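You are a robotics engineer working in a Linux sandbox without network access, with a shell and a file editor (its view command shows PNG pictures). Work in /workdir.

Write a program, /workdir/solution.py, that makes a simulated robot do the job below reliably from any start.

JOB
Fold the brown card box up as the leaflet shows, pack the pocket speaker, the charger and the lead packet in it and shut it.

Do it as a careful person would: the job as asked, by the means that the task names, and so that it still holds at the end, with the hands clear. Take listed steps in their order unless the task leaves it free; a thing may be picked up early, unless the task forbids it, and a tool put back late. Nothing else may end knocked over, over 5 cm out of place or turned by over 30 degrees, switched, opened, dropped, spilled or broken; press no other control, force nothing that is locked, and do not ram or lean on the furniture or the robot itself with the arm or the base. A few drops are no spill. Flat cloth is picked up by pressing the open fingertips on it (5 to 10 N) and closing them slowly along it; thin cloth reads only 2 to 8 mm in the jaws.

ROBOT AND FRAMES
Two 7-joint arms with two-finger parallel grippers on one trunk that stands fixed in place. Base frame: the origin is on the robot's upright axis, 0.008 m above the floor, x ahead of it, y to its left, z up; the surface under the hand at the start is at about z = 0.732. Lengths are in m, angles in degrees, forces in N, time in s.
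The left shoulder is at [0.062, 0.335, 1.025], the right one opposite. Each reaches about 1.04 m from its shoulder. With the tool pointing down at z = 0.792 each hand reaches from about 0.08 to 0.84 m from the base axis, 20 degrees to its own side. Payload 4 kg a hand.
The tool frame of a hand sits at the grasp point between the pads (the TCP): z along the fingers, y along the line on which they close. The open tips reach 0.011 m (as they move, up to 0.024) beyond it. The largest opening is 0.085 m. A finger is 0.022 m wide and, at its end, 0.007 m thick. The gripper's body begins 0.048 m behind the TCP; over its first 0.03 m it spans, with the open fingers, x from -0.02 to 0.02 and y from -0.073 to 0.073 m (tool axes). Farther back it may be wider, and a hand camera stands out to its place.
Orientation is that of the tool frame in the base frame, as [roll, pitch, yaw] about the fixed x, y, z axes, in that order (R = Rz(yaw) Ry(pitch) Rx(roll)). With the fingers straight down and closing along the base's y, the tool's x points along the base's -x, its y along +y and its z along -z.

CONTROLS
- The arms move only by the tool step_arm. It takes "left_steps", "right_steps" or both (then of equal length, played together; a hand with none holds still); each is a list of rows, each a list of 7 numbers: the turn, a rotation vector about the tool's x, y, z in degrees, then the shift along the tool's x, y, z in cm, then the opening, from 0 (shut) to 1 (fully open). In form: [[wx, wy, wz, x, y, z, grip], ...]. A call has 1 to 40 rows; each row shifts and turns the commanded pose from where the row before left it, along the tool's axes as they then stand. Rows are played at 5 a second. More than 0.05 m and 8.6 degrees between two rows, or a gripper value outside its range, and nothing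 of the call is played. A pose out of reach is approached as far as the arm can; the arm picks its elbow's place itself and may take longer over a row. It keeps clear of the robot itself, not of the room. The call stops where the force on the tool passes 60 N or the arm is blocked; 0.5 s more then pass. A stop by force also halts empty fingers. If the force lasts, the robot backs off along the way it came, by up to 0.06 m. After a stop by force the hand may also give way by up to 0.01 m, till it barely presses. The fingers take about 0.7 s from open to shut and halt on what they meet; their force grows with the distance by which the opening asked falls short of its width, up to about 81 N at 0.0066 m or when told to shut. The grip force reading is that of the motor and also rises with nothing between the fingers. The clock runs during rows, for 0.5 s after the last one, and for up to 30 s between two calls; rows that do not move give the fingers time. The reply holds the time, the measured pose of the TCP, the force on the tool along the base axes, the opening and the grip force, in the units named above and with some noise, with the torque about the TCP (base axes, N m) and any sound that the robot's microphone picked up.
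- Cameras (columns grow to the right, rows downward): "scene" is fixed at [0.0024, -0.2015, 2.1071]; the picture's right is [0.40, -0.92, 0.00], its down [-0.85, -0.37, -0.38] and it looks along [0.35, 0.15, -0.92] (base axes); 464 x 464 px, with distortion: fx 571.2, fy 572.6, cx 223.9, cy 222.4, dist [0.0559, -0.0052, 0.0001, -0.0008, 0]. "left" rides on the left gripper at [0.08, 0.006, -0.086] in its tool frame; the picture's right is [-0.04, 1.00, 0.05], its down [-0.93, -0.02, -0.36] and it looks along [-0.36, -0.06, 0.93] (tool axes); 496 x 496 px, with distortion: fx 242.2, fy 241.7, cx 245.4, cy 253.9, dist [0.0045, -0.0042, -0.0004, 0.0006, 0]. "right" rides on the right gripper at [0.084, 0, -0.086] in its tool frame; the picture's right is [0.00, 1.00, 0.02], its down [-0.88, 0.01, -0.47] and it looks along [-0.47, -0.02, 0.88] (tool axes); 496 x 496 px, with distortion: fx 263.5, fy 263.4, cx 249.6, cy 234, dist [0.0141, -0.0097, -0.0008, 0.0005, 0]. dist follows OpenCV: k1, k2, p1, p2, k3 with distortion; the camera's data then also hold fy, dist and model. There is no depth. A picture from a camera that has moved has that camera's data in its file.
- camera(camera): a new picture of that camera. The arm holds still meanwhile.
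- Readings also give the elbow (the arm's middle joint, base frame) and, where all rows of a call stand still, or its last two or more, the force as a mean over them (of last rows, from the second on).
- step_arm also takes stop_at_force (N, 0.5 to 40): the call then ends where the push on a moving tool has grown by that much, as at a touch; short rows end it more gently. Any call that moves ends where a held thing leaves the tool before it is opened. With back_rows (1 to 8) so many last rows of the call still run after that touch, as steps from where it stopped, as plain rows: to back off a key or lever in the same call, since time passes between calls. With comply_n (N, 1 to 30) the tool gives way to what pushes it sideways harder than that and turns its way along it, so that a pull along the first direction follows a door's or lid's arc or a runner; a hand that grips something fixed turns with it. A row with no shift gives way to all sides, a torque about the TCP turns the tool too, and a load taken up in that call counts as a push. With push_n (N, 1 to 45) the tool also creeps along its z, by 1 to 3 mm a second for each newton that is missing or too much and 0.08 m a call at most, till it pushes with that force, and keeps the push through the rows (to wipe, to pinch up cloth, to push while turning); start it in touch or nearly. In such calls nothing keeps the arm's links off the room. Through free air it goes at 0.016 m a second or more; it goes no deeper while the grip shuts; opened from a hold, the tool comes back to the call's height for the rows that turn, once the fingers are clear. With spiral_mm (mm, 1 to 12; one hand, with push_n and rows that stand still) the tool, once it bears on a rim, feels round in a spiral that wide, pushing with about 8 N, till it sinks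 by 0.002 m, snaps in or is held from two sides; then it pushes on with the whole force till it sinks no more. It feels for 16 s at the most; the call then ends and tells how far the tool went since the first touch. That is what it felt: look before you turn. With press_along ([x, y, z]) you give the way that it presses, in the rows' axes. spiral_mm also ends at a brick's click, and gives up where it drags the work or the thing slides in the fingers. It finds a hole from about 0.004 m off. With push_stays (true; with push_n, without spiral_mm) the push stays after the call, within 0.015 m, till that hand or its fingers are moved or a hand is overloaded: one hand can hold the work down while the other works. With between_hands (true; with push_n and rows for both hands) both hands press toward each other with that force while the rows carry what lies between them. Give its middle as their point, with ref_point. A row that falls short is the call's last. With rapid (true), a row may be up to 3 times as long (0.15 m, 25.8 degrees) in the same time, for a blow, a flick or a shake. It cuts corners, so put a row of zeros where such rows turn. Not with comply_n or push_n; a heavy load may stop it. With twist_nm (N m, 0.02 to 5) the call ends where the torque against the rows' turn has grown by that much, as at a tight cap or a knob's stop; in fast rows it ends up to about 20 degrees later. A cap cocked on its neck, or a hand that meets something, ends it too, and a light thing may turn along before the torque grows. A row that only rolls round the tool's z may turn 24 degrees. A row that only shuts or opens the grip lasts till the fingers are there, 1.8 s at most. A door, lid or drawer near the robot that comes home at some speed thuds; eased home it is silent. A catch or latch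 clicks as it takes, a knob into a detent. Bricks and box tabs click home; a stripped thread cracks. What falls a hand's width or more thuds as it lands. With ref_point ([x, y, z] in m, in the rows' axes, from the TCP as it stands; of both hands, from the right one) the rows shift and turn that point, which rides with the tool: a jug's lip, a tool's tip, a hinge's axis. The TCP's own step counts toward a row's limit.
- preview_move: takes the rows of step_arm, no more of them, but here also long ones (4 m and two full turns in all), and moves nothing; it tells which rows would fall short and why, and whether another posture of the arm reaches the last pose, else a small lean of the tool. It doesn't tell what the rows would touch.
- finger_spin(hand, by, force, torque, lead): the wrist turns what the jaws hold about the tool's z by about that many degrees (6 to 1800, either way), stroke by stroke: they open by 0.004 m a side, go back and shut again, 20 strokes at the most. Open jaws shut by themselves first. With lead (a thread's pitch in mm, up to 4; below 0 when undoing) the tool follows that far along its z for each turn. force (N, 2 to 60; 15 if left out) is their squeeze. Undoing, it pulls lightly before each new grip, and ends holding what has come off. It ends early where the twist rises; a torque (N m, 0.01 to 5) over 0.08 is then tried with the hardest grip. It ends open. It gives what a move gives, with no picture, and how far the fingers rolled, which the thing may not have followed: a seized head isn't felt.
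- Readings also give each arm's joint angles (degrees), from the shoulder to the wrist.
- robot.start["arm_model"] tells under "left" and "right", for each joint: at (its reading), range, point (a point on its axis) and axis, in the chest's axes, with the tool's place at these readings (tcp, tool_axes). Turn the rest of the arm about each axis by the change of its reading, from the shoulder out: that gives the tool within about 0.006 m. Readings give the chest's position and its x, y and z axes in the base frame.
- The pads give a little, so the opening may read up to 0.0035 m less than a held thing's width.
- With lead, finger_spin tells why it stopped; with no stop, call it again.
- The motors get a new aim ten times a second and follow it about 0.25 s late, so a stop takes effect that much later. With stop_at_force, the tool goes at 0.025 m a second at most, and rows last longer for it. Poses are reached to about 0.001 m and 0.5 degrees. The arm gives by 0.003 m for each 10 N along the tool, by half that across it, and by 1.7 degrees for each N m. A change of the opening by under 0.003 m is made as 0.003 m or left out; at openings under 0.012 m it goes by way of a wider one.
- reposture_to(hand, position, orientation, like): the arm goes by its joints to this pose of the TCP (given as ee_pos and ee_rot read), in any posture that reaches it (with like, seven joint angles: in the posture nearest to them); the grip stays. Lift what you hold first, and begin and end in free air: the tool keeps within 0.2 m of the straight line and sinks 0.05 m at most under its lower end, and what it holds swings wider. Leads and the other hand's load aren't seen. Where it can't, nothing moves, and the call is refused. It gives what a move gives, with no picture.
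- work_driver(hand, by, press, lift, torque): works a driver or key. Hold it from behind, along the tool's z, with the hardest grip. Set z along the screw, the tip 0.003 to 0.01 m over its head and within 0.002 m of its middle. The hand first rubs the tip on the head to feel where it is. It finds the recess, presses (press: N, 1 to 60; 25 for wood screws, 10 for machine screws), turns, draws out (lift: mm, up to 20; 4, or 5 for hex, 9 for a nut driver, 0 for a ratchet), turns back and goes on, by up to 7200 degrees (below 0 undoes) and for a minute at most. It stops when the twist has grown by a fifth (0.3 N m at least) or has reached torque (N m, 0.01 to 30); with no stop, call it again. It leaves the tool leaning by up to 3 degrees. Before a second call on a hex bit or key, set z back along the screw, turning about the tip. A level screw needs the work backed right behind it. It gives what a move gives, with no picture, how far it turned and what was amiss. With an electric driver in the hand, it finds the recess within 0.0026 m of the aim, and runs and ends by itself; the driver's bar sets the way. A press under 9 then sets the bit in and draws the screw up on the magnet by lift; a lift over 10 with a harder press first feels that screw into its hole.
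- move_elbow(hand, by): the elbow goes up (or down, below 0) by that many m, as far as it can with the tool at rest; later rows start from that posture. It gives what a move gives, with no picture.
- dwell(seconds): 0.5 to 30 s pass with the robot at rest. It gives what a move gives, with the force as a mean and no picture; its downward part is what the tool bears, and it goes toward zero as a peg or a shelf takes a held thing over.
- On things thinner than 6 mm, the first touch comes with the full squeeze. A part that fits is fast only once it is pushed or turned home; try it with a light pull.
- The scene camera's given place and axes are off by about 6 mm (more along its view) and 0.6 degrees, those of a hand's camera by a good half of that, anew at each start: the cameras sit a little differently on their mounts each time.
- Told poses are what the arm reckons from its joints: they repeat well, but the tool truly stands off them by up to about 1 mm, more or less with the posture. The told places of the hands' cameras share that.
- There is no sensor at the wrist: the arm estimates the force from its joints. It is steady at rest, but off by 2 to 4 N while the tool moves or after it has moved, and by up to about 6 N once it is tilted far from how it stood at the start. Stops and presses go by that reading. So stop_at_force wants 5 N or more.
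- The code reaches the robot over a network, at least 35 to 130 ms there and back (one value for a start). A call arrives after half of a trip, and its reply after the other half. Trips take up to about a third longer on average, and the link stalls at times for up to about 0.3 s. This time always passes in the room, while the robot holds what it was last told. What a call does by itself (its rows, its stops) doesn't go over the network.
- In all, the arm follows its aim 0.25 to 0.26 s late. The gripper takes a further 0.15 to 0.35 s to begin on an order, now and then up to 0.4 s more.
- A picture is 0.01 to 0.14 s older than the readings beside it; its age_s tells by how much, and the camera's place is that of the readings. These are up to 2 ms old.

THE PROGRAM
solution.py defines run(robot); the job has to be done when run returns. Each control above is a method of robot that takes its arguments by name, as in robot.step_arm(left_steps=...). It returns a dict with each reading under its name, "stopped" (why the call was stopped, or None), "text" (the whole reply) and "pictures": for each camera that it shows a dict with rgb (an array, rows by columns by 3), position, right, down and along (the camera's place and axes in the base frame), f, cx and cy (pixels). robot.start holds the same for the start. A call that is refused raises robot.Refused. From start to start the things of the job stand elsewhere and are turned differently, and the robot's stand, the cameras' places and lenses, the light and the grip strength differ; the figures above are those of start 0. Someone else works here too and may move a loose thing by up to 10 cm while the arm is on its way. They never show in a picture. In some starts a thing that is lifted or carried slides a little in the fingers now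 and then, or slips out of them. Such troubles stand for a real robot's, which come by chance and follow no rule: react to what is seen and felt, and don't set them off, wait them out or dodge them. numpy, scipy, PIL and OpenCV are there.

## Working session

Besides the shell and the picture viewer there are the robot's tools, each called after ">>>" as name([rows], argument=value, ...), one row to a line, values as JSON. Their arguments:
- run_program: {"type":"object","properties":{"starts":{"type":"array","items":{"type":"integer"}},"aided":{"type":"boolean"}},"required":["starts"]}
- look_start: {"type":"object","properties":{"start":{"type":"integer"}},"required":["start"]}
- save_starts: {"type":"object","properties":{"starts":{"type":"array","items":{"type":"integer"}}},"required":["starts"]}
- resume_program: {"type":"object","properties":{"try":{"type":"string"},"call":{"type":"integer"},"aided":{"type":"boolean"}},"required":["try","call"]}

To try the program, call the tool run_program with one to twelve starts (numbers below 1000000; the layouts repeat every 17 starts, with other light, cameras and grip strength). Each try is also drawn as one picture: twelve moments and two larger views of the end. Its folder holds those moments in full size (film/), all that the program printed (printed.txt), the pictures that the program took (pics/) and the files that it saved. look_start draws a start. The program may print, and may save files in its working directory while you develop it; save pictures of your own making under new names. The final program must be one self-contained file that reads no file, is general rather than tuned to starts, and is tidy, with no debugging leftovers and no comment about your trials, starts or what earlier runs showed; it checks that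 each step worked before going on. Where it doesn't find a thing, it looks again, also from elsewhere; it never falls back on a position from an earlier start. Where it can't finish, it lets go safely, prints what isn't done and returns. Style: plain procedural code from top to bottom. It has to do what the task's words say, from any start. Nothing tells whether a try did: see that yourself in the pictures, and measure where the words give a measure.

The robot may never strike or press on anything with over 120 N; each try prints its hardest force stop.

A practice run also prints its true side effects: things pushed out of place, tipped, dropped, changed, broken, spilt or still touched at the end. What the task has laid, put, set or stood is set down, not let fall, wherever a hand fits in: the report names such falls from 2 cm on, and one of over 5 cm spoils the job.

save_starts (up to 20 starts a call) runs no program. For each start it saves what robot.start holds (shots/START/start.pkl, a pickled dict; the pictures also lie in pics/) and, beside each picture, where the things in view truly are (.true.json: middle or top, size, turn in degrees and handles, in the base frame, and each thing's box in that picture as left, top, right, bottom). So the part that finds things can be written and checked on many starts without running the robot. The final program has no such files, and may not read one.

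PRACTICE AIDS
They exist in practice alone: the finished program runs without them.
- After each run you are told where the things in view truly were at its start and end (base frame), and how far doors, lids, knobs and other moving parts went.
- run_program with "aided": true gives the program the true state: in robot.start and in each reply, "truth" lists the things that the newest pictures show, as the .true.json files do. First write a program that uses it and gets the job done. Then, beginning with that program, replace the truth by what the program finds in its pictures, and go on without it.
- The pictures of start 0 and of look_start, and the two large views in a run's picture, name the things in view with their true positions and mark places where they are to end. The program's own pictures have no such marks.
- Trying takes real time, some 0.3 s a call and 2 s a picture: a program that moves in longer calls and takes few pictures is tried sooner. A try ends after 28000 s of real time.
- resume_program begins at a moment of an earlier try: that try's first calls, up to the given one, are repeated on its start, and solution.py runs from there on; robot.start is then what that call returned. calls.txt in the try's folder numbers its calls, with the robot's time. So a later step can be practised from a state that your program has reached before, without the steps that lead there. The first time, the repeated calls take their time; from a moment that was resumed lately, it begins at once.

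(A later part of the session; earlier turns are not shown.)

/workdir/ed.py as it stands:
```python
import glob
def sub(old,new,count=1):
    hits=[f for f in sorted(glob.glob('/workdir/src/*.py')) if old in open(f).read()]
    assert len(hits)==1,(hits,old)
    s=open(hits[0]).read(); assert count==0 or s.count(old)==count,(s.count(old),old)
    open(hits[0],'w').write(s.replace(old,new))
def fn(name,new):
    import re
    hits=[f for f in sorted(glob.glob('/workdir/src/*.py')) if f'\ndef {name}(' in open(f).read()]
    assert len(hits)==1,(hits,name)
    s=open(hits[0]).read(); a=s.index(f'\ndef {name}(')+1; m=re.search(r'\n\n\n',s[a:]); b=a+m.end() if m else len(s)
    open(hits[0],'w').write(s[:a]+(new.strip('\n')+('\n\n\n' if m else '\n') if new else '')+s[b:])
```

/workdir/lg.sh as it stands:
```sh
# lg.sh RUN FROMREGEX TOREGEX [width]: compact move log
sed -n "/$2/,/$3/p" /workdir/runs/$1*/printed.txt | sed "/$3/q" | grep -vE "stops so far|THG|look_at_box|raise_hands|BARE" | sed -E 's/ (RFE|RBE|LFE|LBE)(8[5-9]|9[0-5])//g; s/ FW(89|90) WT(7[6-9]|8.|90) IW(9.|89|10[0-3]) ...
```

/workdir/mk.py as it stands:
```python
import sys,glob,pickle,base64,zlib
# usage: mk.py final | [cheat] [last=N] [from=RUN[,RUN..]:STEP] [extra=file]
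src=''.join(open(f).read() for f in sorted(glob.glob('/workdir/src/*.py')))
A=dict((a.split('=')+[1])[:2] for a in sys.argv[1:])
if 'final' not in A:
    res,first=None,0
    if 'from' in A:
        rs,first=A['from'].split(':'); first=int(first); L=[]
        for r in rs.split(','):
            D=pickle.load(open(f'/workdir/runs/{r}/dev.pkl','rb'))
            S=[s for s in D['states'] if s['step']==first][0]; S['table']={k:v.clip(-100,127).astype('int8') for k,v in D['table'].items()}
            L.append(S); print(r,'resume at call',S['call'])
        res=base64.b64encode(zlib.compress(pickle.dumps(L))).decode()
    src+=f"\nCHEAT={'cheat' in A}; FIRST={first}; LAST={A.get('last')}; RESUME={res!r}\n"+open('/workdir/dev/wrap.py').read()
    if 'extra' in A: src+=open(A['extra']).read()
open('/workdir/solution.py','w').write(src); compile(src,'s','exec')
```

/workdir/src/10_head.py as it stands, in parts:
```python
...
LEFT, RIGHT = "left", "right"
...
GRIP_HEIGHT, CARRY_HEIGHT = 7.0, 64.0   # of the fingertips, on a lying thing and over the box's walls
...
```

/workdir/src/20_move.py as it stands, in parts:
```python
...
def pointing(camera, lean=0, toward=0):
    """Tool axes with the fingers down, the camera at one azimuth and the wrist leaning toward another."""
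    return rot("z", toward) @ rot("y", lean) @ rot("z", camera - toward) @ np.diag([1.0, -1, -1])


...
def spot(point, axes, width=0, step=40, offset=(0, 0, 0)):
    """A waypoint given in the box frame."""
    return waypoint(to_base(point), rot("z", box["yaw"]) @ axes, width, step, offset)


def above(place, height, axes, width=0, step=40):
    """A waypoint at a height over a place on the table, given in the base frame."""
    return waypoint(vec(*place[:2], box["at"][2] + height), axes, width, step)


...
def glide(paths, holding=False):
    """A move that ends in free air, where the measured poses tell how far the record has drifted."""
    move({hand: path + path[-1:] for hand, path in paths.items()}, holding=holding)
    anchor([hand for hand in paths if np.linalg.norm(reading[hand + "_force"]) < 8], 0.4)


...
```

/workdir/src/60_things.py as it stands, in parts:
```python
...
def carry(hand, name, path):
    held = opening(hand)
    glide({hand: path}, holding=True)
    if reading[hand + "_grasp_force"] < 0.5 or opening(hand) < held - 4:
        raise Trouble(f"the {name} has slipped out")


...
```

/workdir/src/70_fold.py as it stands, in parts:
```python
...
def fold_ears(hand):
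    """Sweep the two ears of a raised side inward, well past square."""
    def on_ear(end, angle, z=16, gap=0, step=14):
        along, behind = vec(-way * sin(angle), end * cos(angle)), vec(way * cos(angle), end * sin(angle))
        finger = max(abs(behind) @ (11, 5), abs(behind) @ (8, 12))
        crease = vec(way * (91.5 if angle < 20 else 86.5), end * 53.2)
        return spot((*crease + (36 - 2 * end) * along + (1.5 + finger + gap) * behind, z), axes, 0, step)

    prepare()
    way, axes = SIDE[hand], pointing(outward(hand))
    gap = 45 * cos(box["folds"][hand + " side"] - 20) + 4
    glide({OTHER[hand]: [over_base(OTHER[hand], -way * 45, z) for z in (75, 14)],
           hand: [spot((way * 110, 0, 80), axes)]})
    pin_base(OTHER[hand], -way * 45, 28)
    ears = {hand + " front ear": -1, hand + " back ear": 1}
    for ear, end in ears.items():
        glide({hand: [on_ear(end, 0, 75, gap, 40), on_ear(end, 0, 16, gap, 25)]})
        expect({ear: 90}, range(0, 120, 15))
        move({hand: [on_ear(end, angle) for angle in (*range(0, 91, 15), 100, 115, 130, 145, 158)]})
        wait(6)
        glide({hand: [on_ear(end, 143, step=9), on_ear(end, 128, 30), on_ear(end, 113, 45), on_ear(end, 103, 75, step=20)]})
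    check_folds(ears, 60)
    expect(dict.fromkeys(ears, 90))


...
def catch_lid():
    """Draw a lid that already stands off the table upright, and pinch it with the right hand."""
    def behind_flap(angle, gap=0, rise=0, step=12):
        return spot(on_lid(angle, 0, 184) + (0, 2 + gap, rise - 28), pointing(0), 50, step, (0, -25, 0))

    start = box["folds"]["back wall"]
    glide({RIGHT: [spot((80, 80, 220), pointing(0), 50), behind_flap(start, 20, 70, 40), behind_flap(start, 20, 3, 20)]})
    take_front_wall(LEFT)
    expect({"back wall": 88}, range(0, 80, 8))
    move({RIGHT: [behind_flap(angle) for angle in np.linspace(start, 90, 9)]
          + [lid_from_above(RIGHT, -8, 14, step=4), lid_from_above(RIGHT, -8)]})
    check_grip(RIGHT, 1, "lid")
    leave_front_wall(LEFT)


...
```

>>> resume_program(try="072_start125", call=164, aided=true)

```text
start 125: the program ran to its end; ended at 390 s after 42 calls; force stops 0; side effects: none; picture: runs/080_start125/film.png
truly, at the start (base frame, m): brown card box middle [0.461, 0.165, 0.738], turned -43.0 degrees; pocket speaker middle [0.535, 0.434, 0.746], turned -28.0 degrees; brown card box inside top [0.463, 0.166, 0.739], turned -43.0 degrees; charger middle [0.47, -0.052, 0.746], turned -33.0 degrees; lead packet middle [0.375, 0.472, 0.746], turned -14.0 degrees; brown card box inner wall middle [0.372, 0.07, 0.738], turned to 0.0 degrees (shut 90.0, open 0.0); brown card box wall top middle [0.389, 0.088, 0.738], turned to -0.0 degrees (shut 90.0, open 0.0); brown card box front wall middle [0.407, 0.107, 0.738], turned to -0.0 degrees (shut 90.0, open 0.0); brown card box right front ear middle [0.484, 0.03, 0.738], turned to -0.0 degrees (shut 90.0, open 0.0); brown card box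 left front ear middle [0.326, 0.18, 0.738], turned to -0.0 degrees (shut 90.0, open 0.0); brown card box right side middle [0.541, 0.09, 0.738], turned to 0.0 degrees (shut 90.0, open 0.0); brown card box left side middle [0.382, 0.24, 0.738], turned to 0.0 degrees (shut 90.0, open 0.0); brown card box back wall middle [0.516, 0.222, 0.738], turned to -0.0 degrees (shut 90.0, open 0.0); brown card box right back ear middle [0.595, 0.147, 0.738], turned to 0.0 degrees (shut 90.0, open 0.0); brown card box left back ear middle [0.436, 0.297, 0.738], turned to 0.0 degrees (shut 90.0, open 0.0); brown card box left lid wing middle [0.497, 0.345, 0.738], turned to 0.0 degrees (shut 90.0, open 0.0)
truly, at the end (base frame, m): brown card box middle [0.454, 0.201, 0.738], turned -84.0 degrees; pocket speaker middle [0.535, 0.46, 0.746], turned -28.0 degrees; brown card box inside top [0.456, 0.201, 0.74], turned -84.0 degrees; charger middle [0.505, -0.09, 0.746], turned -33.0 degrees; lead packet middle [0.375, 0.472, 0.746], turned -14.0 degrees; brown card box right side middle [0.463, 0.114, 0.761], turned to 89.6 degrees (shut 90.0, open 0.0); brown card box left side middle [0.445, 0.287, 0.761], turned to 89.6 degrees (shut 90.0, open 0.0); brown card box left back ear middle [0.501, 0.267, 0.761], turned to 89.5 degrees (shut 90.0, open 0.0); brown card box right back ear middle [0.512, 0.145, 0.761], turned to 92.7 degrees (shut 90.0, open 0.0); brown card box wall top middle [0.401, 0.195, 0.783], turned to 91.3 degrees (shut 90.0, open 0.0); brown card box inner wall middle [0.405, 0.196, 0.761], turned to 87.8 degrees (shut 90.0, open 0.0); brown card box front wall middle [0.398, 0.195, 0.761], turned to 89.3 degrees (shut 90.0, open 0.0); brown card box left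 lid wing middle [0.599, 0.314, 0.738], turned to 0.5 degrees (shut 90.0, open 0.0); brown card box back wall middle [0.533, 0.209, 0.738], turned to -0.0 degrees (shut 90.0, open 0.0); brown card box right lid wing middle [0.619, 0.119, 0.738], turned to 0.0 degrees (shut 90.0, open 0.0); brown card box lid middle [0.607, 0.216, 0.738], turned to 0.0 degrees (shut 90.0, open 0.0)
truly, parts that move: brown card box inner wall turns from 90 (shut) to 0 (open) degrees: 0 at the start, -2.8 to 121.6 on the way, 87.8 at the end; brown card box wall top turns from 90 (shut) to 0 (open) degrees: -0 at the start, -0 to 92.7 on the way, 91.3 at the end; brown card box front wall turns from 90 (shut) to 0 (open) degrees: -0 at the start, -0 to 90.6 on the way, 89.3 at the end; brown card box right front ear turns from 90 (shut) to 0 (open) degrees: -0 at the start, -0 to 90.4 on the way, 89.6 at the end; brown card box left front ear turns from 90 (shut) to 0 (open) degrees: -0 at the start, -0 to 91.1 on the way, 89.6 at the end; brown card box right side turns from 90 (shut) to 0 (open) degrees: 0 at the start, 0 to 92 on the way, 89.6 at the end; brown card box left side turns from 90 (shut) to 0 (open) degrees: 0 at the start, 0 to 91.3 on the way, 89.6 at the end; brown card box back wall turns from 90 (shut) to 0 (open) degrees: -0 at the start, -0.2 to 0.6 on the way, -0 at the end
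```

```bash
cd /workdir; for r in 079_start132 080_start125; do echo == $r; ./lg.sh $r 'step 6' 'step 7' 150 | grep 'push\|raise\|lock\|>>'; done
```

```text
== 079_start132
171 298 raise:1208 R[1 -121 14] e[-1 0 0] F[-1 0 1] w84.8/0 | RS73 err[-0.0 -0.5 0.2 -0.3]
172 301 push:1203 R[0 -103 3] e[0 8 -1] F[2 -10 3] w85.0/3 | FW1 RS73 err[-1.7 5.4 1.2 0.7] t1
173 304 raise:1212 R[-1 -80 41] e[1 8 -4] F[3 -11 8] w85.0/5 L[-89 19 22] e[2 -7 -2] F[0 11 1] w3.2/70 | FW1 WT25 IW31 RS73 err[-2.2 9.3 1.2 1.7] t1
175 310 raise:1214 R[0 -124 12] e[0 0 0] F[-1 0 1] w84.8/0 | WT9 IW13 RS73 err[-0.0 -0.5 0.2 -0.3]
176 313 push:1203 R[-1 -116 1] e[1 21 1] F[4 -23 4] w85.0/4 | WT9 IW13 RS73 err[0.1 -1.5 0.2 -0.3]
177 316 push:1203 R[0 -101 3] e[0 6 0] F[2 -8 5] w85.0/4 | WT10 IW14 RS73 err[-1.5 3.4 0.2 0.7]
178 319 raise:1216 R[0 -66 38] e[0 2 -2] F[0 -5 4] w85.0/3 | FW9 WT37 IW38 RS73 err[-1.5 3.4 0.2 0.7]
179 322 raise:1217 R[0 -104 29] e[0 3 -2] F[1 -6 4] w2.8/70 | WT47 IW43 RS73 err[-0.4 2.5 0.2 0.7]
181 327 raise:1220 R[0 -54 76] e[0 2 -4] F[3 -3 6] w2.8/70 | FW88 WT12 IW-10 RS73 err[-0.4 2.5 0.2 0.7]
183 334 raise:1223 R[0 -85 112] e[0 0 -2] F[-1 -1 0] w48.0/0 | FW50 WT23 IW2 RS73 err[-0.0 -0.5 0.2 -0.3]
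>> 188 ['stopped in row 12 (right hand): the held thing left the tool; the commanded pose is now the measured one']
193 368 lock:1264 L[-60 -53 59] e[1 1 1] F[1 0 0] w0.0/61 | FW90 WT71 IW109 RS88 err[-0.3 1.5 0.2 -0.3]
194 371 lock:1266 L[-60 -51 53] e[1 -1 -11] F[1 -4 29] w0.0/65 R[35 -53 10] e[1 0 0] F[0 1 0] w9.2/33 | FW90 WT72 IW108 RS88 err[-0.3 1.5 0.2 -0.3]
>> 195 ['heard: click, click']
195 373 lock:1267 R[36 -53 10] e[0 -1 0] F[-1 0 -1] w10.4/0 L[-60 -50 52] e[1 -1 -10] F[2 -1 26] w0.0/65 | FW91 WT88 IW92 err[-0.3 1.5 0.2 -0.3]
196 374 lock:1272 L[-60 -50 51] e[1 -2 -15] F[2 -4 40] w0.0/65 R[36 -53 11] e[0 0 -1] F[-1 -1 0] w14.4/0 | FW91 WT91 IW88 err[-0.3 1.5 0.2 -0.3]
== 080_start125
173 303 raise:1208 R[0 -121 14] e[0 0 0] F[-1 -1 0] w85.0/0 | WT1 RS72 err[0.2 0.1 -0.2 -0.2]
174 305 push:1203 R[0 -103 3] e[0 8 0] F[2 -11 4] w85.0/0 | FW1 WT1 RS72 err[-1.2 5.3 0.8 0.8] t1
175 309 raise:1212 R[0 -78 41] e[0 6 -3] F[6 -10 9] w85.0/1 | FW1 WT21 IW40 RS72 err[-0.8 9.3 0.8 0.8] t1
177 314 raise:1214 R[0 -124 12] e[0 1 0] F[-1 -1 1] w85.0/0 | WT7 IW20 RS72 err[0.2 0.1 -0.2 -0.2]
178 317 push:1203 R[0 -101 4] e[0 6 -1] F[1 -10 5] w85.0/1 | WT6 IW20 RS72 err[0.4 2.1 -0.2 0.8]
179 320 raise:1216 R[0 -66 37] e[0 2 -1] F[-1 -5 2] w85.0/0 | FW11 WT22 IW52 RS72 err[0.4 2.1 -0.2 0.8]
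180 323 raise:1217 R[-1 -105 29] e[1 4 -2] F[-1 -5 2] w3.2/38 | FW5 WT21 IW65 RS72 err[0.6 3.1 -0.2 0.8]
182 328 raise:1220 R[-1 -54 74] e[1 2 -2] F[-1 -5 2] w3.2/38 | FW89 WT4 IW-2 RS72 err[1.4 2.0 -0.2 0.8]
184 335 raise:1223 R[0 -85 110] e[0 0 -1] F[0 1 0] w47.5/0 | FW50 WT8 IW15 RS72 err[0.2 0.1 -0.2 -0.2]
>> 189 ['stopped in row 12 (right hand): the held thing left the tool; the commanded pose is now the measured one']
194 365 lock:1264 L[-59 -52 59] e[0 0 1] F[0 0 0] w0.0/35 | FW91 WT59 IW120 RS88 LS91 err[1.2 0.0 4.8 -0.2] t2
195 367 lock:1266 L[-59 -52 55] e[0 0 -13] F[2 -5 36] w0.0/33 R[36 -53 8] e[0 0 1] F[-1 2 -4] w9.2/33 | FW91 WT60 IW120 BW1 RS88 LS91 err[2.2 -0.1 3.8
196 370 lock:1267 R[36 -53 11] e[0 0 -1] F[-1 3 2] w10.8/5 L[-58 -51 53] e[-2 -1 -11] F[5 -2 30] w0.0/34 | FW90 WT70 IW108 RS88 LS88 err[2.2 -0.1 -0.2
197 371 lock:1266 L[-58 -51 53] e[-2 -1 -14] F[3 -4 36] w0.0/33 R[36 -53 11] e[0 0 -1] F[-2 2 2] w9.2/30 | FW90 WT72 IW109 RS88 LS88 err[2.2 -0.1 -0.2
>> 198 ['heard: click, click']
198 374 lock:1267 R[36 -53 10] e[0 0 0] F[0 -1 0] w9.5/3 L[-58 -50 52] e[-2 -2 -13] F[3 -3 33] w0.0/33 | err[2.2 -0.1 -0.2 -0.2]
199 375 lock:1272 L[-58 -50 51] e[-2 -2 -15] F[3 -4 40] w0.0/34 R[36 -53 10] e[0 0 0] F[0 0 0] w14.0/0 | FW91 WT86 IW94 err[2.2 -0.1 -0.2 -0.2]
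```

```bash
cd /workdir && cat src/50_survey.py src/60_things.py
```

```text
# ---------------------------------------------------------------- looking round

def look(hands=HANDS):
    return [make_view(ask("camera", camera=hand)["pictures"][hand], hand, tool_pose(hand)) for hand in hands]


def look_from(poses):
    glide({hand: [pose] for hand, pose in poses.items()})
    return look(poses)


def overview(shift=0):
    """Pictures of the whole table: from behind toward the robot, and from the middle to both sides."""
    back = look_from({hand: above((540 - shift, -SIDE[hand] * (170 + shift)), 320, pointing(0, 15, 180), OPEN)
                      for hand in HANDS})
    return back + look_from({hand: above((430 + shift, -SIDE[hand] * (250 + shift)), 320,
                                         pointing(90 * SIDE[hand], 15, 90 * SIDE[hand]), OPEN) for hand in HANDS})


def over_box(hand, shift=(0, 0), height=CLEAR):
    """Where a hand looks down on the box from its own side."""
    return above(to_base((0, 30, 0))[:2] + shift + vec(0, -110 * SIDE[hand]), height, pointing(-90 * SIDE[hand]), OPEN)


def at_rest(hand):
    return above((400, -400 * SIDE[hand]), 335, pointing(0), OPEN)


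def take_posture():
    """Bring both hands to their resting places, elbows up and cameras ahead."""
    raise_hands(335)
    for hand in sorted(HANDS, key=lambda hand: abs(aim[hand][0][1])):
        place, axes, width, _ = at_rest(hand)
        ask("reposture_to", hand=hand, position=(place / 1000).tolist(), like=[-15, -5, 0, 100, 15, 85, -10],
            orientation=Rotation.from_matrix(axes).as_euler("xyz", degrees=True).tolist())
        anchor([hand])


def feel_table():
    """Find the table's height by touching the flat blank with both hands."""
    def press(height, step):
        middle = to_base((0, 10, 0))
        return {hand: [above(middle + vec(0, -75 * SIDE[hand], 0), height, pointing(-90 * SIDE[hand]), 0, step)]
                for hand in HANDS}

    glide(press(35, 30))
    if not move(press(-25, 3), touch=8):
        raise Trouble("the table is not to be felt")
    box["at"][2] += min(fingertips(hand)[2] for hand in HANDS) - CARD
    move(press(-3, 3))
    box["at"][2] += np.mean([fingertips(hand)[2] for hand in HANDS]) - CARD
    glide(press(110, 30))


def survey():
    """Find the blank, the table's height and edges, the cameras' errors and the things."""
    take_posture()
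    for shift in (0, 50, -40):
        views = overview(shift)
        search_box(views, MAP_MIDDLE, 350, range(0, 360, 6))
        if fit_box(views) < 0.2:
            continue
        near = look_from({hand: over_box(hand, height=150) for hand in HANDS})
        search_box(near, box_pose(), 130, box["yaw"] + np.arange(-40, 41, 5))
        feel_table()
        if fit_box(views + near, calibrate=True) > 0.7 and bare_share(HANDS) < MOVED:
            map_table(views + near)
            things.update(find_things(views + near, MAP_MIDDLE, 600))
            return
    raise Trouble("the flat box is not to be found")


def look_at_box(shift):
    return look_from({hand: over_box(hand, shift, CLEAR + np.linalg.norm(shift)) for hand in HANDS})


def inspect_box():
    """Look at the box from above, measure where and how it lies, and note the things beside it."""
    raise_hands(CLEAR - 60)
    for shift in ((0, 0), (-50, 0), (0, 70), (0, -70)):
        views = look_at_box(shift)
        if locate_box(views):
            things.update(find_things(views, box["at"], 350))
            return views
    raise Trouble("the box is not to be seen")


def expect(angles, loose=None):
    """Note the angles that creases should now have, and the angles among which to search for them."""
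    box["folds"].update(angles)
    for panel in angles:
        box["loose"].pop(panel, None)
        if loose is not None:
            box["loose"][panel] = loose


def check_folds(panels, least):
    views = inspect_box()
    for panel in panels:
        search_fold(views, panel, box["folds"][panel] + np.arange(-12, 13, 3))
        if box["folds"][panel] < least:
            raise Trouble(f"the {panel} is not folded")


def bare_share(hands):
    """How much of the box's place shows bare table in new pictures.

    The speaker is as green as the table, so its place in the box and what a hand may hold are left out.
    """
    block = np.mgrid[-36:37:72, -36:37:72, -30:1:30].reshape(3, -1).T
    packed = to_base(block + (*SLOTS[SPEAKER][:2], 30))
    seen = []
    for view in look(hands):
        left_out = view["fingers"] | outline_mask(view, [view["tool"][0] + 1.1 * block, packed])
        seen.extend(view["card"][box_mask(view, box["folds"]) & ~left_out])
    return np.sum(np.array(seen) < 0) / max(len(seen), 5000)


def check_place():
    if bare_share(HANDS) > MOVED:
        raise Trouble("the box is not where it was")


def persist(step, *arguments):
    """Do a step; after a trouble let go and try it again, three times in all."""
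    for tries_left in (2, 1, 0):
        try:
            return step(*arguments)
        except Trouble as trouble:
            if not tries_left:
                raise
            print(f"{trouble}; trying again")
            let_go()


# ---------------------------------------------------------------- handling the things

def seek(name):
    """Look for a thing all over the table, from several places if need be."""
    raise_hands(300)
    for shift in (50, -40, 0, 100):
        found = find_things(overview(shift), MAP_MIDDLE, 600)
        things.update(found)
        if name in found:
            return
    raise Trouble(f"the {name} is not to be found")


def hover_over(name):
    """Bring a hand just over a thing, as its camera shows it from there. Gives the hand."""
    for heights in ((150, 55), (130, 75), (185, 100), (150, 150), (130, 55), (200, 130)):
        if name not in things:
            seek(name)
        hand = LEFT if things[name]["at"][1] > box["at"][1] / 2 else RIGHT
        axes = plan_grip(name, hand)
        raise_hands(CLEAR)
        glide({OTHER[hand]: [at_rest(OTHER[hand])]})
        in_box = np.all(np.abs(to_box((*things[name]["at"], 0))[:2]) < WALLS)
        for height in heights[:1] if in_box else heights:
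            before = things[name]
            views = look_from({hand: above(before["at"], height, axes, OPEN)})
            del things[name]
            things.update(find_things(views, before["at"], 170))
            if name not in things or np.linalg.norm(things[name]["at"] - before["at"]) > 20:
                break
            axes = plan_grip(name, hand)
        else:
            return hand
    raise Trouble(f"the {name} can't be made out")


def close_on(hand, name):
    """Close the fingers bite by bite till they press on a thing hard enough.

    The jaws make no change under 3 mm, so each bite goes by way of a wider opening. They also go by
    whole millimetres, so a bite that comes to nothing in free air is made larger.
    """
    bite, force = GRIPS[name]
    extra = 0
    set_jaws(hand, things[name]["length"] + 7)
    for _ in range(int(26 / bite)):
        before = opening(hand)
        set_jaws(hand, before + 4)
        set_jaws(hand, before - bite - extra)
        if reading[hand + "_grasp_force"] > force:
            return
        stalled = opening(hand) > before - bite / 4 and reading[hand + "_grasp_force"] < force / 2
        extra = extra + 0.3 if stalled else 0
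    raise Trouble(f"the {name} is not between the fingers")


def pick_up(name):
    """Take a thing by its ends and lift it a little. Gives the hand."""
    hand = hover_over(name)
    place, axes = things[name]["at"], plan_grip(name, hand)
    width = min(things[name]["length"] + 13, OPEN)
    glide({hand: [above(place, 45, axes, width), above(place, 32, axes, width, 6)]})
    if move({hand: [above(place, GRIP_HEIGHT + 3, axes, width, 5)]}, touch=10):
        raise Trouble(f"the fingers don't get round the {name}")
    close_on(hand, name)
    del things[name]
    carry(hand, name, [above(place, 38, *aim[hand][1:], 12)])
    return hand


def carry(hand, name, path):
    held = opening(hand)
    glide({hand: path}, holding=True)
    if reading[hand + "_grasp_force"] < 0.5 or opening(hand) < held - 4:
        raise Trouble(f"the {name} has slipped out")


def set_down(hand, name, place, floor):
    """Lower the held thing till it rests at a height over the table, release it and rise."""
    axes, width = aim[hand][1:]
    move({hand: [above(place, GRIP_HEIGHT + floor, axes, width, 5)]}, touch=9)
    height = fingertips(hand)[2]
    if height > GRIP_HEIGHT + floor + 12:
        glide({hand: [above(place, CARRY_HEIGHT, axes, width, 12)]})
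        return False
    width = opening(hand) + 8
    glide({hand: [above(place, height, axes, width)] * 4 + [above(place, 100, axes, width, 15)]})
    return True


def park(name, hand, taken):
    """Set the held thing down on a free place of the table."""
    place = plan_parking(aim[hand][0][:2], hand, taken)
    carry(hand, name, [above(place, fingertips(hand)[2], *aim[hand][1:], 25)])
    if not set_down(hand, name, place, 0):
        raise Trouble(f"the {name} can't be set down")
    things.update(find_things(look([hand]), place, 100))


def clear_away(route):
    """Find the things and move aside those that lie where the box and the fingers will come.

    Tells whether there was anything to do.
    """
    for name in THINGS:
        if name not in things:
            seek(name)
            return True
    taken = np.minimum(swept(BLANK, route) - 8, swept(FINGER_ROOM, route[-1:]))
    in_the_way = [name for name, thing in things.items()
                  if taken[tuple(map_cells(thing["at"]).astype(int))] < thing["length"] / 2 + 12]
    for name in sorted(in_the_way, key=lambda name: -np.linalg.norm(things[name]["at"] - box["at"][:2])):
        park(name, pick_up(name), taken)
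    return bool(in_the_way)


def is_packed(name, views):
    """Whether one of the pictures shows a thing at its place in the box."""
    x, y, _ = SLOTS[name]
    points = to_base(np.mgrid[x - 10:x + 11:4, y - 14:y + 15:4, 22:23].reshape(3, 1, -1).T)
    return any(np.mean(pixels(view["card"], project(view, points), 1) > 0.5) < 0.5 for view in views)


def pack(name):
    """Put a thing at its place in the box. One that has slipped and fallen in is taken up again and set down."""
    if is_packed(name, inspect_box()) and name not in things:
        return
    hand = pick_up(name)
    axes, width = aim[hand][1:]
    x, y, _ = fingertips(hand)
    beside = 180 if x > 130 else -180
    path = [above(to_base((beside, y, 0)), 38, axes, width, 25)] * int(abs(x) < 130 and y > 60)
    path += [above(to_base((beside, 0, 0)), 38, axes, width, 25)] * int(abs(x) > 180 or y > 60)
    path.append(above((path[-1] if path else aim[hand])[0], CARRY_HEIGHT, axes, width, 15))
    place = to_base((*SLOTS[name][:2], 0))
    camera = wrap(box["yaw"] + SLOTS[name][2], np.clip(azimuth(hand, axes), -30, 30), 180)
    carry(hand, name, path + [above(place, height, pointing(camera), width, 25) for height in (CARRY_HEIGHT,) * 2 + (48,)])
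    if bare_share([hand]) > MOVED or not set_down(hand, name, place, CARD):
        carry(hand, name, [above(to_base((190 * SIDE[hand], 0, 0)), CARRY_HEIGHT, *aim[hand][1:], 25)])
        park(name, hand, swept(FINGER_ROOM, [box_pose()]))
        raise Trouble(f"the {name} does not go in")
    if not (is_packed(name, inspect_box()) or is_packed(name, look_at_box((-60, 0)))):
        raise Trouble(f"the {name} is not in the box")
```

```bash
cd /workdir && awk 'length>120{print FILENAME": "FNR": "$0}' src/*.py; cat > tmp/e.py <<'EOF'
from ed import *
sub('''    carry(hand, name, path + [above(place, height, pointing(camera), width, 25) for height in (CARRY_HEIGHT,) * 2 + (48,)])
''','''    path += [above(place, height, pointing(camera), width, 25) for height in (CARRY_HEIGHT, CARRY_HEIGHT, 48)]
    carry(hand, name, path)
''')
sub('''        glide({hand: [on_ear(end, 143, step=9), on_ear(end, 128, 30), on_ear(end, 113, 45), on_ear(end, 103, 75, step=20)]})
''','''        glide({hand: [on_ear(end, 143, step=9), on_ear(end, 128, 30), on_ear(end, 113, 45),
                      on_ear(end, 103, 75, step=20)]})
''')
sub('''    glide({RIGHT: [spot((80, 80, 220), pointing(0), 50), behind_flap(start, 20, 70, 40), behind_flap(start, 20, 3, 20)]})
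''','''    glide({RIGHT: [spot((80, 80, 220), pointing(0), 50), behind_flap(start, 20, 70, 40),
                   behind_flap(start, 20, 3, 20)]})
''')
EOF
PYTHONPATH=. python3 tmp/e.py && awk 'length>120{print FILENAME": "FNR": "$0}' src/*.py; python3 mk.py; python3 -c "
for l in (0,2,3,4,6,7,8,9,10,11,13,15): print(136+l,end=',')"
```

```text
src/60_things.py: 137:     carry(hand, name, path + [above(place, height, pointing(camera), width, 25) for height in (CARRY_HEIGHT,) * 2 + (48,)])
src/70_fold.py: 135:         glide({hand: [on_ear(end, 143, step=9), on_ear(end, 128, 30), on_ear(end, 113, 45), on_ear(end, 103, 75, step=20)]})
src/70_fold.py: 349:     glide({RIGHT: [spot((80, 80, 220), pointing(0), 50), behind_flap(start, 20, 70, 40), behind_flap(start, 20, 3, 20)]})
136,138,139,140,142,143,144,145,146,147,149,151,
```

>>> run_program(starts=[136,138,139,140,142,143,144,145,146,147,149,151], aided=true)

```text
start 136: the program ran to its end; ended at 646 s after 349 calls; force stops 0; side effects: none; picture: runs/081_start136/film.png
truly, at the start (base frame, m): brown card box middle [0.373, 0.158, 0.734], turned -114.0 degrees; pocket speaker middle [0.613, 0.419, 0.742], turned 80.0 degrees; brown card box inside top [0.375, 0.158, 0.735], turned -114.0 degrees; charger middle [0.446, 0.357, 0.743], turned 79.0 degrees; lead packet middle [0.393, -0.126, 0.741], turned 163.0 degrees; brown card box right back ear middle [0.401, 0.027, 0.734], turned to 0.0 degrees (shut 90.0, open 0.0); brown card box right side middle [0.329, 0.058, 0.734], turned to 0.0 degrees (shut 90.0, open 0.0); brown card box right lid wing middle [0.476, 0.006, 0.734], turned to 0.0 degrees (shut 90.0, open 0.0); brown card box back wall middle [0.446, 0.126,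 0.734], turned to -0.0 degrees (shut 90.0, open 0.0); brown card box right front ear middle [0.254, 0.091, 0.734], turned to -0.0 degrees (shut 90.0, open 0.0); brown card box lid middle [0.514, 0.097, 0.734], turned to -0.0 degrees (shut 90.0, open 0.0); brown card box front wall middle [0.3, 0.19, 0.734], turned to -0.0 degrees (shut 90.0, open 0.0); brown card box lid flap middle [0.577, 0.069, 0.734], turned to 0.0 degrees (shut 90.0, open 0.0); brown card box wall top middle [0.277, 0.2, 0.734], turned to -0.0 degrees (shut 90.0, open 0.0); brown card box inner wall middle [0.253, 0.211, 0.734], turned to -0.0 degrees (shut 90.0, open 0.0); brown card box left back ear middle [0.489, 0.227, 0.734], turned to 0.0 degrees (shut 90.0, open 0.0)
truly, at the end (base frame, m): brown card box middle [0.429, 0.256, 0.734], turned -100.0 degrees; brown card box left lid wing middle [0.448, 0.337, 0.764], turned to 89.5 degrees (shut 90.0, open 0.0); brown card box left side middle [0.445, 0.342, 0.756], turned to 89.2 degrees (shut 90.0, open 0.0); brown card box right lid wing middle [0.419, 0.177, 0.764], turned to 96.7 degrees (shut 90.0, open 0.0); brown card box right back ear middle [0.47, 0.186, 0.756], turned to 89.3 degrees (shut 90.0, open 0.0); brown card box lid middle [0.436, 0.255, 0.78], turned to 91.2 degrees (shut 90.0, open 0.0); brown card box right side middle [0.413, 0.171, 0.756], turned to 89.2 degrees (shut 90.0, open 0.0); brown card box wall top middle [0.376, 0.266, 0.779], turned to 84.0 degrees (shut 90.0, open 0.0); brown card box back wall middle [0.486, 0.246, 0.756], turned to 87.0 degrees (shut 90.0, open 0.0); brown card box lid flap middle [0.384, 0.265, 0.764], turned to 88.1 degrees (shut 90.0, open 0.0); brown card box inner wall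 middle [0.38, 0.265, 0.757], turned to 95.0 degrees (shut 90.0, open 0.0); brown card box front wall middle [0.373, 0.267, 0.756], turned to 89.4 degrees (shut 90.0, open 0.0); leaflet middle [0.657, -0.23, 0.865], turned -84.0 degrees
truly, parts that move: brown card box right back ear turns from 90 (shut) to 0 (open) degrees: 0 at the start, 0 to 151.3 on the way, 89.3 at the end; brown card box right side turns from 90 (shut) to 0 (open) degrees: 0 at the start, 0 to 134.1 on the way, 89.2 at the end; brown card box right lid wing turns from 90 (shut) to 0 (open) degrees: 0 at the start, 0 to 164.8 on the way, 96.7 at the end; brown card box back wall turns from 90 (shut) to 0 (open) degrees: -0 at the start, -0.4 to 90.1 on the way, 87 at the end; brown card box right front ear turns from 90 (shut) to 0 (open) degrees: -0 at the start, -0 to 154.3 on the way, 89.6 at the end; brown card box lid turns from 90 (shut) to 0 (open) degrees: -0 at the start, -0 to 91.5 on the way, 91.2 at the end; brown card box front wall turns from 90 (shut) to 0 (open) degrees: -0 at the start, -0 to 90.6 on the way, 89.4 at the end; brown card box lid flap turns from 90 (shut) to 0 (open) degrees: 0 at the start, -2.7 to 117.6 on the way, 88.1 at the end

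start 138: the program ran to its end; ended at 715 s after 387 calls; force stops 0; side effects: none; picture: runs/081_start138/film.png
truly, at the start (base frame, m): brown card box middle [0.522, -0.073, 0.739], turned -73.0 degrees; pocket speaker middle [0.576, -0.282, 0.747], turned 86.0 degrees; brown card box inside top [0.523, -0.072, 0.74], turned -73.0 degrees; charger middle [0.408, 0.163, 0.747], turned 19.0 degrees; lead packet middle [0.563, 0.164, 0.746], turned 63.0 degrees; brown card box right front ear middle [0.476, -0.201, 0.739], turned to -0.0 degrees (shut 90.0, open 0.0); brown card box left back ear middle [0.565, 0.054, 0.739], turned to 0.0 degrees (shut 90.0, open 0.0); brown card box left side middle [0.489, 0.031, 0.739], turned to 0.0 degrees (shut 90.0, open 0.0); brown card box right side middle [0.554, -0.177, 0.739], turned to 0.0 degrees (shut 90.0, open 0.0); brown card box left lid wing middle [0.641, 0.067, 0.739], turned to 0.0 degrees (shut 90.0, open 0.0); brown card box left front ear middle [0.411, 0.007, 0.739], turned to -0.0 degrees (shut 90.0, open 0.0); brown card box wall top middle [0.421, -0.104, 0.739], turned to -0.0 degrees (shut 90.0, open 0.0); brown card box inner wall middle [0.397, -0.111, 0.739], turned to 0.0 degrees (shut 90.0, open 0.0); brown card box front wall middle [0.446, -0.096, 0.739], turned to -0.0 degrees (shut 90.0, open 0.0); brown card box right back ear middle [0.629, -0.154, 0.739], turned to 0.0 degrees (shut 90.0, open 0.0); brown card box back wall middle [0.597, -0.049, 0.739], turned to -0.0 degrees (shut 90.0, open 0.0)
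truly, at the end (base frame, m): brown card box middle [0.495, 0.037, 0.739], turned -86.0 degrees; brown card box inside top [0.497, 0.037, 0.74], turned -86.0 degrees; brown card box right lid wing middle [0.506, -0.045, 0.767], turned to 90.5 degrees (shut 90.0, open 0.0); brown card box left lid wing middle [0.495, 0.117, 0.767], turned to 95.0 degrees (shut 90.0, open 0.0); brown card box right side middle [0.501, -0.05, 0.761], turned to 89.6 degrees (shut 90.0, open 0.0); brown card box left side middle [0.49, 0.123, 0.761], turned to 89.7 degrees (shut 90.0, open 0.0); brown card box lid middle [0.503, 0.037, 0.783], turned to 93.0 degrees (shut 90.0, open 0.0); brown card box wall top middle [0.442, 0.033, 0.784], turned to 89.2 degrees (shut 90.0, open 0.0); brown card box back wall middle [0.553, 0.041, 0.761], turned to 87.2 degrees (shut 90.0, open 0.0); brown card box lid flap middle [0.45, 0.034, 0.765], turned to 86.5 degrees (shut 90.0, open 0.0); brown card box inner wall middle [0.446, 0.033, 0.762], turned to 89.9 degrees (shut 90.0, open 0.0); brown card box front wall middle [0.439, 0.033, 0.761], turned to 89.3 degrees (shut 90.0, open 0.0); leaflet middle [0.743, -0.426, 0.87], turned -95.0 degrees
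truly, parts that move: brown card box right front ear turns from 90 (shut) to 0 (open) degrees: -0 at the start, -1.4 to 154.8 on the way, 89.6 at the end; brown card box left back ear turns from 90 (shut) to 0 (open) degrees: 0 at the start, -3.4 to 151.5 on the way, 89.4 at the end; brown card box left side turns from 90 (shut) to 0 (open) degrees: 0 at the start, 0 to 136.1 on the way, 89.7 at the end; brown card box right side turns from 90 (shut) to 0 (open) degrees: 0 at the start, 0 to 134.9 on the way, 89.6 at the end; brown card box left lid wing turns from 90 (shut) to 0 (open) degrees: 0 at the start, -0.5 to 162.2 on the way, 95 at the end; brown card box left front ear turns from 90 (shut) to 0 (open) degrees: -0 at the start, -3.4 to 153.7 on the way, 89.6 at the end; brown card box wall top turns from 90 (shut) to 0 (open) degrees: -0 at the start, -0 to 97.7 on the way, 89.2 at the end; brown card box inner wall turns from 90 (shut) to 0 (open) degrees: 0 at the start, -4.9 to 108.5 on the way, 89.9 at the end

start 139: the program ran to its end; ended at 688 s after 387 calls; force stops 0; side effects: none; picture: runs/081_start139/film.png
truly, at the start (base frame, m): brown card box middle [0.368, 0.115, 0.743], turned -79.0 degrees; pocket speaker middle [0.352, 0.42, 0.752], turned 169.0 degrees; brown card box inside top [0.37, 0.115, 0.745], turned -79.0 degrees; charger middle [0.384, -0.169, 0.751], turned 139.0 degrees; lead packet middle [0.541, 0.297, 0.751], turned -149.0 degrees; brown card box right side middle [0.389, 0.008, 0.743], turned to 0.0 degrees (shut 90.0, open 0.0); brown card box right front ear middle [0.309, -0.008, 0.743], turned to -0.0 degrees (shut 90.0, open 0.0); brown card box right back ear middle [0.466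, 0.023, 0.743], turned to 0.0 degrees (shut 90.0, open 0.0); brown card box front wall middle [0.29, 0.099, 0.743], turned to -0.0 degrees (shut 90.0, open 0.0); brown card box back wall middle [0.446, 0.13, 0.743], turned to -0.0 degrees (shut 90.0, open 0.0); brown card box wall top middle [0.265, 0.094, 0.743], turned to -0.0 degrees (shut 90.0, open 0.0); brown card box inner wall middle [0.24, 0.09, 0.743], turned to 0.0 degrees (shut 90.0, open 0.0); brown card box right lid wing middle [0.54, 0.049, 0.743], turned to 0.0 degrees (shut 90.0, open 0.0); brown card box lid middle [0.518, 0.144, 0.743], turned to -0.0 degrees (shut 90.0, open 0.0); brown card box left side middle [0.347, 0.222, 0.743], turned to 0.0 degrees (shut 90.0, open 0.0); brown card box left front ear middle [0.267, 0.206, 0.743], turned to -0.0 degrees (shut 90.0, open 0.0)
truly, at the end (base frame, m): brown card box inside top [0.422, 0.219, 0.745], turned -85.0 degrees; brown card box right lid wing middle [0.431, 0.139, 0.773], turned to 94.1 degrees (shut 90.0, open 0.0); brown card box left lid wing middle [0.418, 0.3, 0.773], turned to 92.3 degrees (shut 90.0, open 0.0); brown card box right side middle [0.427, 0.132, 0.766], turned to 89.6 degrees (shut 90.0, open 0.0); brown card box left side middle [0.414, 0.305, 0.766], turned to 89.6 degrees (shut 90.0, open 0.0); brown card box lid middle [0.428, 0.219, 0.789], turned to 92.3 degrees (shut 90.0, open 0.0); brown card box wall top middle [0.367, 0.215, 0.789], turned to 88.3 degrees (shut 90.0, open 0.0); brown card box back wall middle [0.478, 0.223, 0.766], turned to 87.1 degrees (shut 90.0, open 0.0); brown card box lid flap middle [0.375, 0.215, 0.771], turned to 87.1 degrees (shut 90.0, open 0.0); brown card box inner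 wall middle [0.371, 0.215, 0.767], turned to 90.8 degrees (shut 90.0, open 0.0); brown card box front wall middle [0.364, 0.214, 0.766], turned to 89.3 degrees (shut 90.0, open 0.0); leaflet middle [0.644, -0.281, 0.875], turned -89.0 degrees
truly, parts that move: brown card box right side turns from 90 (shut) to 0 (open) degrees: 0 at the start, 0 to 134.2 on the way, 89.6 at the end; brown card box right front ear turns from 90 (shut) to 0 (open) degrees: -0 at the start, -0.2 to 153.7 on the way, 89.6 at the end; brown card box right back ear turns from 90 (shut) to 0 (open) degrees: 0 at the start, -0.2 to 151.4 on the way, 89.4 at the end; brown card box front wall turns from 90 (shut) to 0 (open) degrees: -0 at the start, -0.1 to 90.7 on the way, 89.3 at the end; brown card box back wall turns from 90 (shut) to 0 (open) degrees: -0 at the start, -0.4 to 90.5 on the way, 87.1 at the end; brown card box wall top turns from 90 (shut) to 0 (open) degrees: -0 at the start, -0 to 93.9 on the way, 88.3 at the end; brown card box inner wall turns from 90 (shut) to 0 (open) degrees: 0 at the start, -0.4 to 122.2 on the way, 90.8 at the end; brown card box right lid wing turns from 90 (shut) to 0 (open) degrees: 0 at the start, 0 to 160.2 on the way, 94.1 at the end

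start 140: the program ran to its end; ended at 660 s after 361 calls; force stops 0; side effects: pocket speaker was dropped, not set down; pocket speaker was let fall 5 cm into its place; picture: runs/081_start140/film.png
truly, at the start (base frame, m): brown card box middle [0.455, -0.12, 0.75], turned -90.0 degrees; pocket speaker middle [0.477, -0.316, 0.759], turned 159.0 degrees; brown card box inside top [0.456, -0.12, 0.752], turned -90.0 degrees; charger middle [0.417, 0.074, 0.759], turned -78.0 degrees; lead packet middle [0.46, 0.143, 0.758], turned 138.0 degrees; brown card box left back ear middle [0.533, -0.011, 0.75], turned to 0.0 degrees (shut 90.0, open 0.0); leaflet middle [0.595, -0.553, 0.881], turned -100.0 degrees; brown card box left side middle [0.455, -0.011, 0.75], turned to 0.0 degrees (shut 90.0, open 0.0); brown card box left lid wing middle [0.611, -0.022, 0.75], turned to 0.0 degrees (shut 90.0, open 0.0); brown card box right side middle [0.455, -0.229, 0.75], turned to 0.0 degrees (shut 90.0, open 0.0); brown card box right back ear middle [0.533, -0.229, 0.75], turned to 0.0 degrees (shut 90.0, open 0.0); brown card box left front ear middle [0.373, -0.011, 0.75], turned to -0.0 degrees (shut 90.0, open 0.0); brown card box right front ear middle [0.373, -0.229, 0.75], turned to -0.0 degrees (shut 90.0, open 0.0); brown card box right lid wing middle [0.61, -0.218, 0.75], turned to 0.0 degrees (shut 90.0, open 0.0); brown card box back wall middle [0.534, -0.12, 0.75], turned to -0.0 degrees (shut 90.0, open 0.0); brown card box lid middle [0.608, -0.12, 0.75], turned to -0.0 degrees (shut 90.0, open 0.0)
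truly, at the end (base frame, m): brown card box middle [0.5, -0.026, 0.75], turned -88.0 degrees; pocket speaker middle [0.51, -0.196, 0.759], turned 173.0 degrees; brown card box inside top [0.502, -0.025, 0.752], turned -88.0 degrees; charger middle [0.591, 0.199, 0.759], turned -79.0 degrees; lead packet middle [0.476, 0.22, 0.758], turned 138.0 degrees; brown card box right side middle [0.504, -0.112, 0.773], turned to 89.7 degrees (shut 90.0, open 0.0); brown card box right back ear middle [0.556, -0.084, 0.773], turned to 89.7 degrees (shut 90.0, open 0.0); brown card box right lid wing middle [0.64, -0.101, 0.812], turned to 92.8 degrees (shut 90.0, open 0.0); brown card box wall top middle [0.447, -0.028, 0.795], turned to 90.6 degrees (shut 90.0, open 0.0); brown card box inner wall middle [0.451, -0.028, 0.773], turned to 88.5 degrees (shut 90.0, open 0.0); brown card box front wall middle [0.443, -0.028, 0.773], turned to 89.4 degrees (shut 90.0, open 0.0); brown card box back wall middle [0.577, -0.022, 0.761], turned to 28.1 degrees (shut 90.0, open 0.0); brown card box lid middle [0.642, -0.019, 0.796], turned to 0.5 degrees (shut 90.0, open 0.0); brown card box lid flap middle [0.685, -0.018, 0.839], turned to 67.8 degrees (shut 90.0, open 0.0); brown card box left back ear middle [0.551, 0.038, 0.772], turned to 88.6 degrees (shut 90.0, open 0.0); brown card box left side middle [0.496, 0.061, 0.773], turned to 90.6 degrees (shut 90.0, open 0.0)
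truly, parts that move: brown card box left back ear turns from 90 (shut) to 0 (open) degrees: 0 at the start, -1.6 to 150.8 on the way, 88.6 at the end; brown card box left side turns from 90 (shut) to 0 (open) degrees: 0 at the start, 0 to 135.1 on the way, 90.6 at the end; brown card box left lid wing turns from 90 (shut) to 0 (open) degrees: 0 at the start, -0.3 to 163.5 on the way, 95.5 at the end; brown card box right side turns from 90 (shut) to 0 (open) degrees: 0 at the start, 0 to 135.5 on the way, 89.7 at the end; brown card box right back ear turns from 90 (shut) to 0 (open) degrees: 0 at the start, -2.3 to 153.8 on the way, 89.7 at the end; brown card box left front ear turns from 90 (shut) to 0 (open) degrees: -0 at the start, -1.6 to 153 on the way, 89.6 at the end; brown card box right front ear turns from 90 (shut) to 0 (open) degrees: -0 at the start, -2.3 to 155.4 on the way, 89.6 at the end; brown card box right lid wing turns from 90 (shut) to 0 (open) degrees: 0 at the start, 0 to 158.6 on the way, 92.8 at the end

start 142: the program ran to its end; ended at 696 s after 381 calls; force stops 0; side effects: none; picture: runs/081_start142/film.png
truly, at the start (base frame, m): brown card box middle [0.461, 0.165, 0.738], turned -43.0 degrees; pocket speaker middle [0.535, 0.434, 0.746], turned -28.0 degrees; brown card box inside top [0.463, 0.166, 0.739], turned -43.0 degrees; charger middle [0.47, -0.052, 0.746], turned -33.0 degrees; lead packet middle [0.375, 0.472, 0.746], turned -14.0 degrees; brown card box inner wall middle [0.372, 0.07, 0.738], turned to 0.0 degrees (shut 90.0, open 0.0); brown card box wall top middle [0.389, 0.088, 0.738], turned to -0.0 degrees (shut 90.0, open 0.0); brown card box right front ear middle [0.484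, 0.03, 0.738], turned to -0.0 degrees (shut 90.0, open 0.0); brown card box front wall middle [0.407, 0.107, 0.738], turned to -0.0 degrees (shut 90.0, open 0.0); brown card box right side middle [0.541, 0.09, 0.738], turned to 0.0 degrees (shut 90.0, open 0.0); brown card box left front ear middle [0.326, 0.18, 0.738], turned to -0.0 degrees (shut 90.0, open 0.0); brown card box left lid wing middle [0.497, 0.345, 0.738], turned to 0.0 degrees (shut 90.0, open 0.0); brown card box left side middle [0.382, 0.24, 0.738], turned to 0.0 degrees (shut 90.0, open 0.0); brown card box left back ear middle [0.436, 0.297, 0.738], turned to 0.0 degrees (shut 90.0, open 0.0); brown card box right back ear middle [0.595, 0.147, 0.738], turned to 0.0 degrees (shut 90.0, open 0.0); brown card box lid flap middle [0.615, 0.326, 0.738], turned to 0.0 degrees (shut 90.0, open 0.0)
truly, at the end (base frame, m): brown card box middle [0.445, 0.201, 0.738], turned -87.0 degrees; brown card box right lid wing middle [0.454, 0.12, 0.769], turned to 95.3 degrees (shut 90.0, open 0.0); brown card box left lid wing middle [0.444, 0.282, 0.769], turned to 91.5 degrees (shut 90.0, open 0.0); brown card box right side middle [0.45, 0.114, 0.761], turned to 89.7 degrees (shut 90.0, open 0.0); brown card box left side middle [0.44, 0.287, 0.761], turned to 89.2 degrees (shut 90.0, open 0.0); brown card box lid middle [0.452, 0.201, 0.785], turned to 90.7 degrees (shut 90.0, open 0.0); brown card box wall top middle [0.392, 0.197, 0.783], turned to 86.5 degrees (shut 90.0, open 0.0); brown card box back wall middle [0.503, 0.204, 0.761], turned to 87.0 degrees (shut 90.0, open 0.0); brown card box lid flap middle [0.4, 0.198, 0.769], turned to 88.5 degrees (shut 90.0, open 0.0); brown card box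 inner wall middle [0.395, 0.198, 0.761], turned to 92.6 degrees (shut 90.0, open 0.0); brown card box front wall middle [0.388, 0.197, 0.761], turned to 89.3 degrees (shut 90.0, open 0.0); leaflet middle [0.796, -0.127, 0.869], turned -76.0 degrees
truly, parts that move: brown card box inner wall turns from 90 (shut) to 0 (open) degrees: 0 at the start, -5.9 to 109.1 on the way, 92.6 at the end; brown card box wall top turns from 90 (shut) to 0 (open) degrees: -0 at the start, -0 to 97.7 on the way, 86.5 at the end; brown card box right front ear turns from 90 (shut) to 0 (open) degrees: -0 at the start, -2.1 to 151.8 on the way, 89.6 at the end; brown card box front wall turns from 90 (shut) to 0 (open) degrees: -0 at the start, -0 to 90.7 on the way, 89.3 at the end; brown card box right side turns from 90 (shut) to 0 (open) degrees: 0 at the start, 0 to 135.4 on the way, 89.7 at the end; brown card box left front ear turns from 90 (shut) to 0 (open) degrees: -0 at the start, -2.6 to 156.5 on the way, 89.6 at the end; brown card box left lid wing turns from 90 (shut) to 0 (open) degrees: 0 at the start, -0.1 to 155.7 on the way, 91.5 at the end; brown card box left side turns from 90 (shut) to 0 (open) degrees: 0 at the start, 0 to 135.7 on the way, 89.2 at the end

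start 143: the program ran to its end; ended at 343 s after 243 calls; force stops 0; side effects: none; picture: runs/081_start143/film.png
truly, at the start (base frame, m): brown card box middle [0.416, 0.137, 0.734], turned 104.0 degrees; pocket speaker middle [0.462, -0.221, 0.743], turned 131.0 degrees; brown card box inside top [0.414, 0.136, 0.735], turned 104.0 degrees; charger middle [0.247, 0.335, 0.742], turned -124.0 degrees; lead packet middle [0.462, 0.435, 0.741], turned 6.0 degrees; leaflet middle [0.658, -0.208, 0.865], turned -88.0 degrees; brown card box right front ear middle [0.469, 0.262, 0.734], turned to -0.0 degrees (shut 90.0, open 0.0); brown card box right side middle [0.389, 0.243, 0.734], turned to 0.0 degrees (shut 90.0, open 0.0); brown card box right back ear middle [0.313, 0.224, 0.734], turned to 0.0 degrees (shut 90.0, open 0.0); brown card box inner wall middle [0.542, 0.168, 0.734], turned to -0.0 degrees (shut 90.0, open 0.0); brown card box wall top middle [0.518, 0.162, 0.734], turned to -0.0 degrees (shut 90.0, open 0.0); brown card box front wall middle [0.492, 0.156, 0.734], turned to -0.0 degrees (shut 90.0, open 0.0); wash basket middle [0.667, -0.64, 0.772], turned -85.0 degrees; brown card box left side middle [0.442, 0.031, 0.734], turned to -0.0 degrees (shut 90.0, open 0.0); brown card box left back ear middle [0.365, 0.012, 0.734], turned to 0.0 degrees (shut 90.0, open 0.0)
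truly, at the end (base frame, m): brown card box middle [0.416, 0.137, 0.734], turned 104.0 degrees; pocket speaker middle [0.462, -0.221, 0.743], turned 131.0 degrees; brown card box inside top [0.414, 0.136, 0.735], turned 104.0 degrees; charger middle [0.238, 0.278, 0.742], turned -127.0 degrees; lead packet middle [0.463, 0.485, 0.741], turned 7.0 degrees; brown card box right lid wing middle [0.241, 0.195, 0.734], turned to 0.0 degrees (shut 90.0, open 0.0); brown card box right back ear middle [0.313, 0.224, 0.734], turned to 0.0 degrees (shut 90.0, open 0.0); brown card box right side middle [0.389, 0.243, 0.734], turned to 0.0 degrees (shut 90.0, open 0.0); brown card box lid middle [0.267, 0.1, 0.734], turned to -0.0 degrees (shut 90.0, open 0.0); brown card box back wall middle [0.339, 0.118, 0.734], turned to 0.0 degrees (shut 90.0, open 0.0); brown card box lid flap middle [0.199, 0.083, 0.734], turned to -0.0 degrees (shut 90.0, open 0.0); brown card box right front ear middle [0.469, 0.262, 0.734], turned to -0.0 degrees (shut 90.0, open 0.0); brown card box left lid wing middle [0.288, 0.004, 0.734], turned to 0.0 degrees (shut 90.0, open 0.0); brown card box front wall middle [0.493, 0.156, 0.734], turned to -0.0 degrees (shut 90.0, open 0.0); brown card box left back ear middle [0.365, 0.012, 0.734], turned to 0.0 degrees (shut 90.0, open 0.0); brown card box wall top middle [0.518, 0.162, 0.734], turned to -0.0 degrees (shut 90.0, open 0.0)
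truly, parts that move: brown card box right front ear turns from 90 (shut) to 0 (open) degrees: -0 at the start, -0 to -0 on the way, -0 at the end; brown card box right side turns from 90 (shut) to 0 (open) degrees: 0 at the start, 0 to 0 on the way, 0 at the end; brown card box right back ear turns from 90 (shut) to 0 (open) degrees: 0 at the start, 0 to 0 on the way, 0 at the end; brown card box inner wall turns from 90 (shut) to 0 (open) degrees: -0 at the start, -0 to -0 on the way, -0 at the end; brown card box wall top turns from 90 (shut) to 0 (open) degrees: -0 at the start, -0 to -0 on the way, -0 at the end; brown card box front wall turns from 90 (shut) to 0 (open) degrees: -0 at the start, -0 to -0 on the way, -0 at the end; brown card box left side turns from 90 (shut) to 0 (open) degrees: -0 at the start, -0 to -0 on the way, 0 at the end; brown card box left back ear turns from 90 (shut) to 0 (open) degrees: 0 at the start, 0 to 0 on the way, 0 at the end

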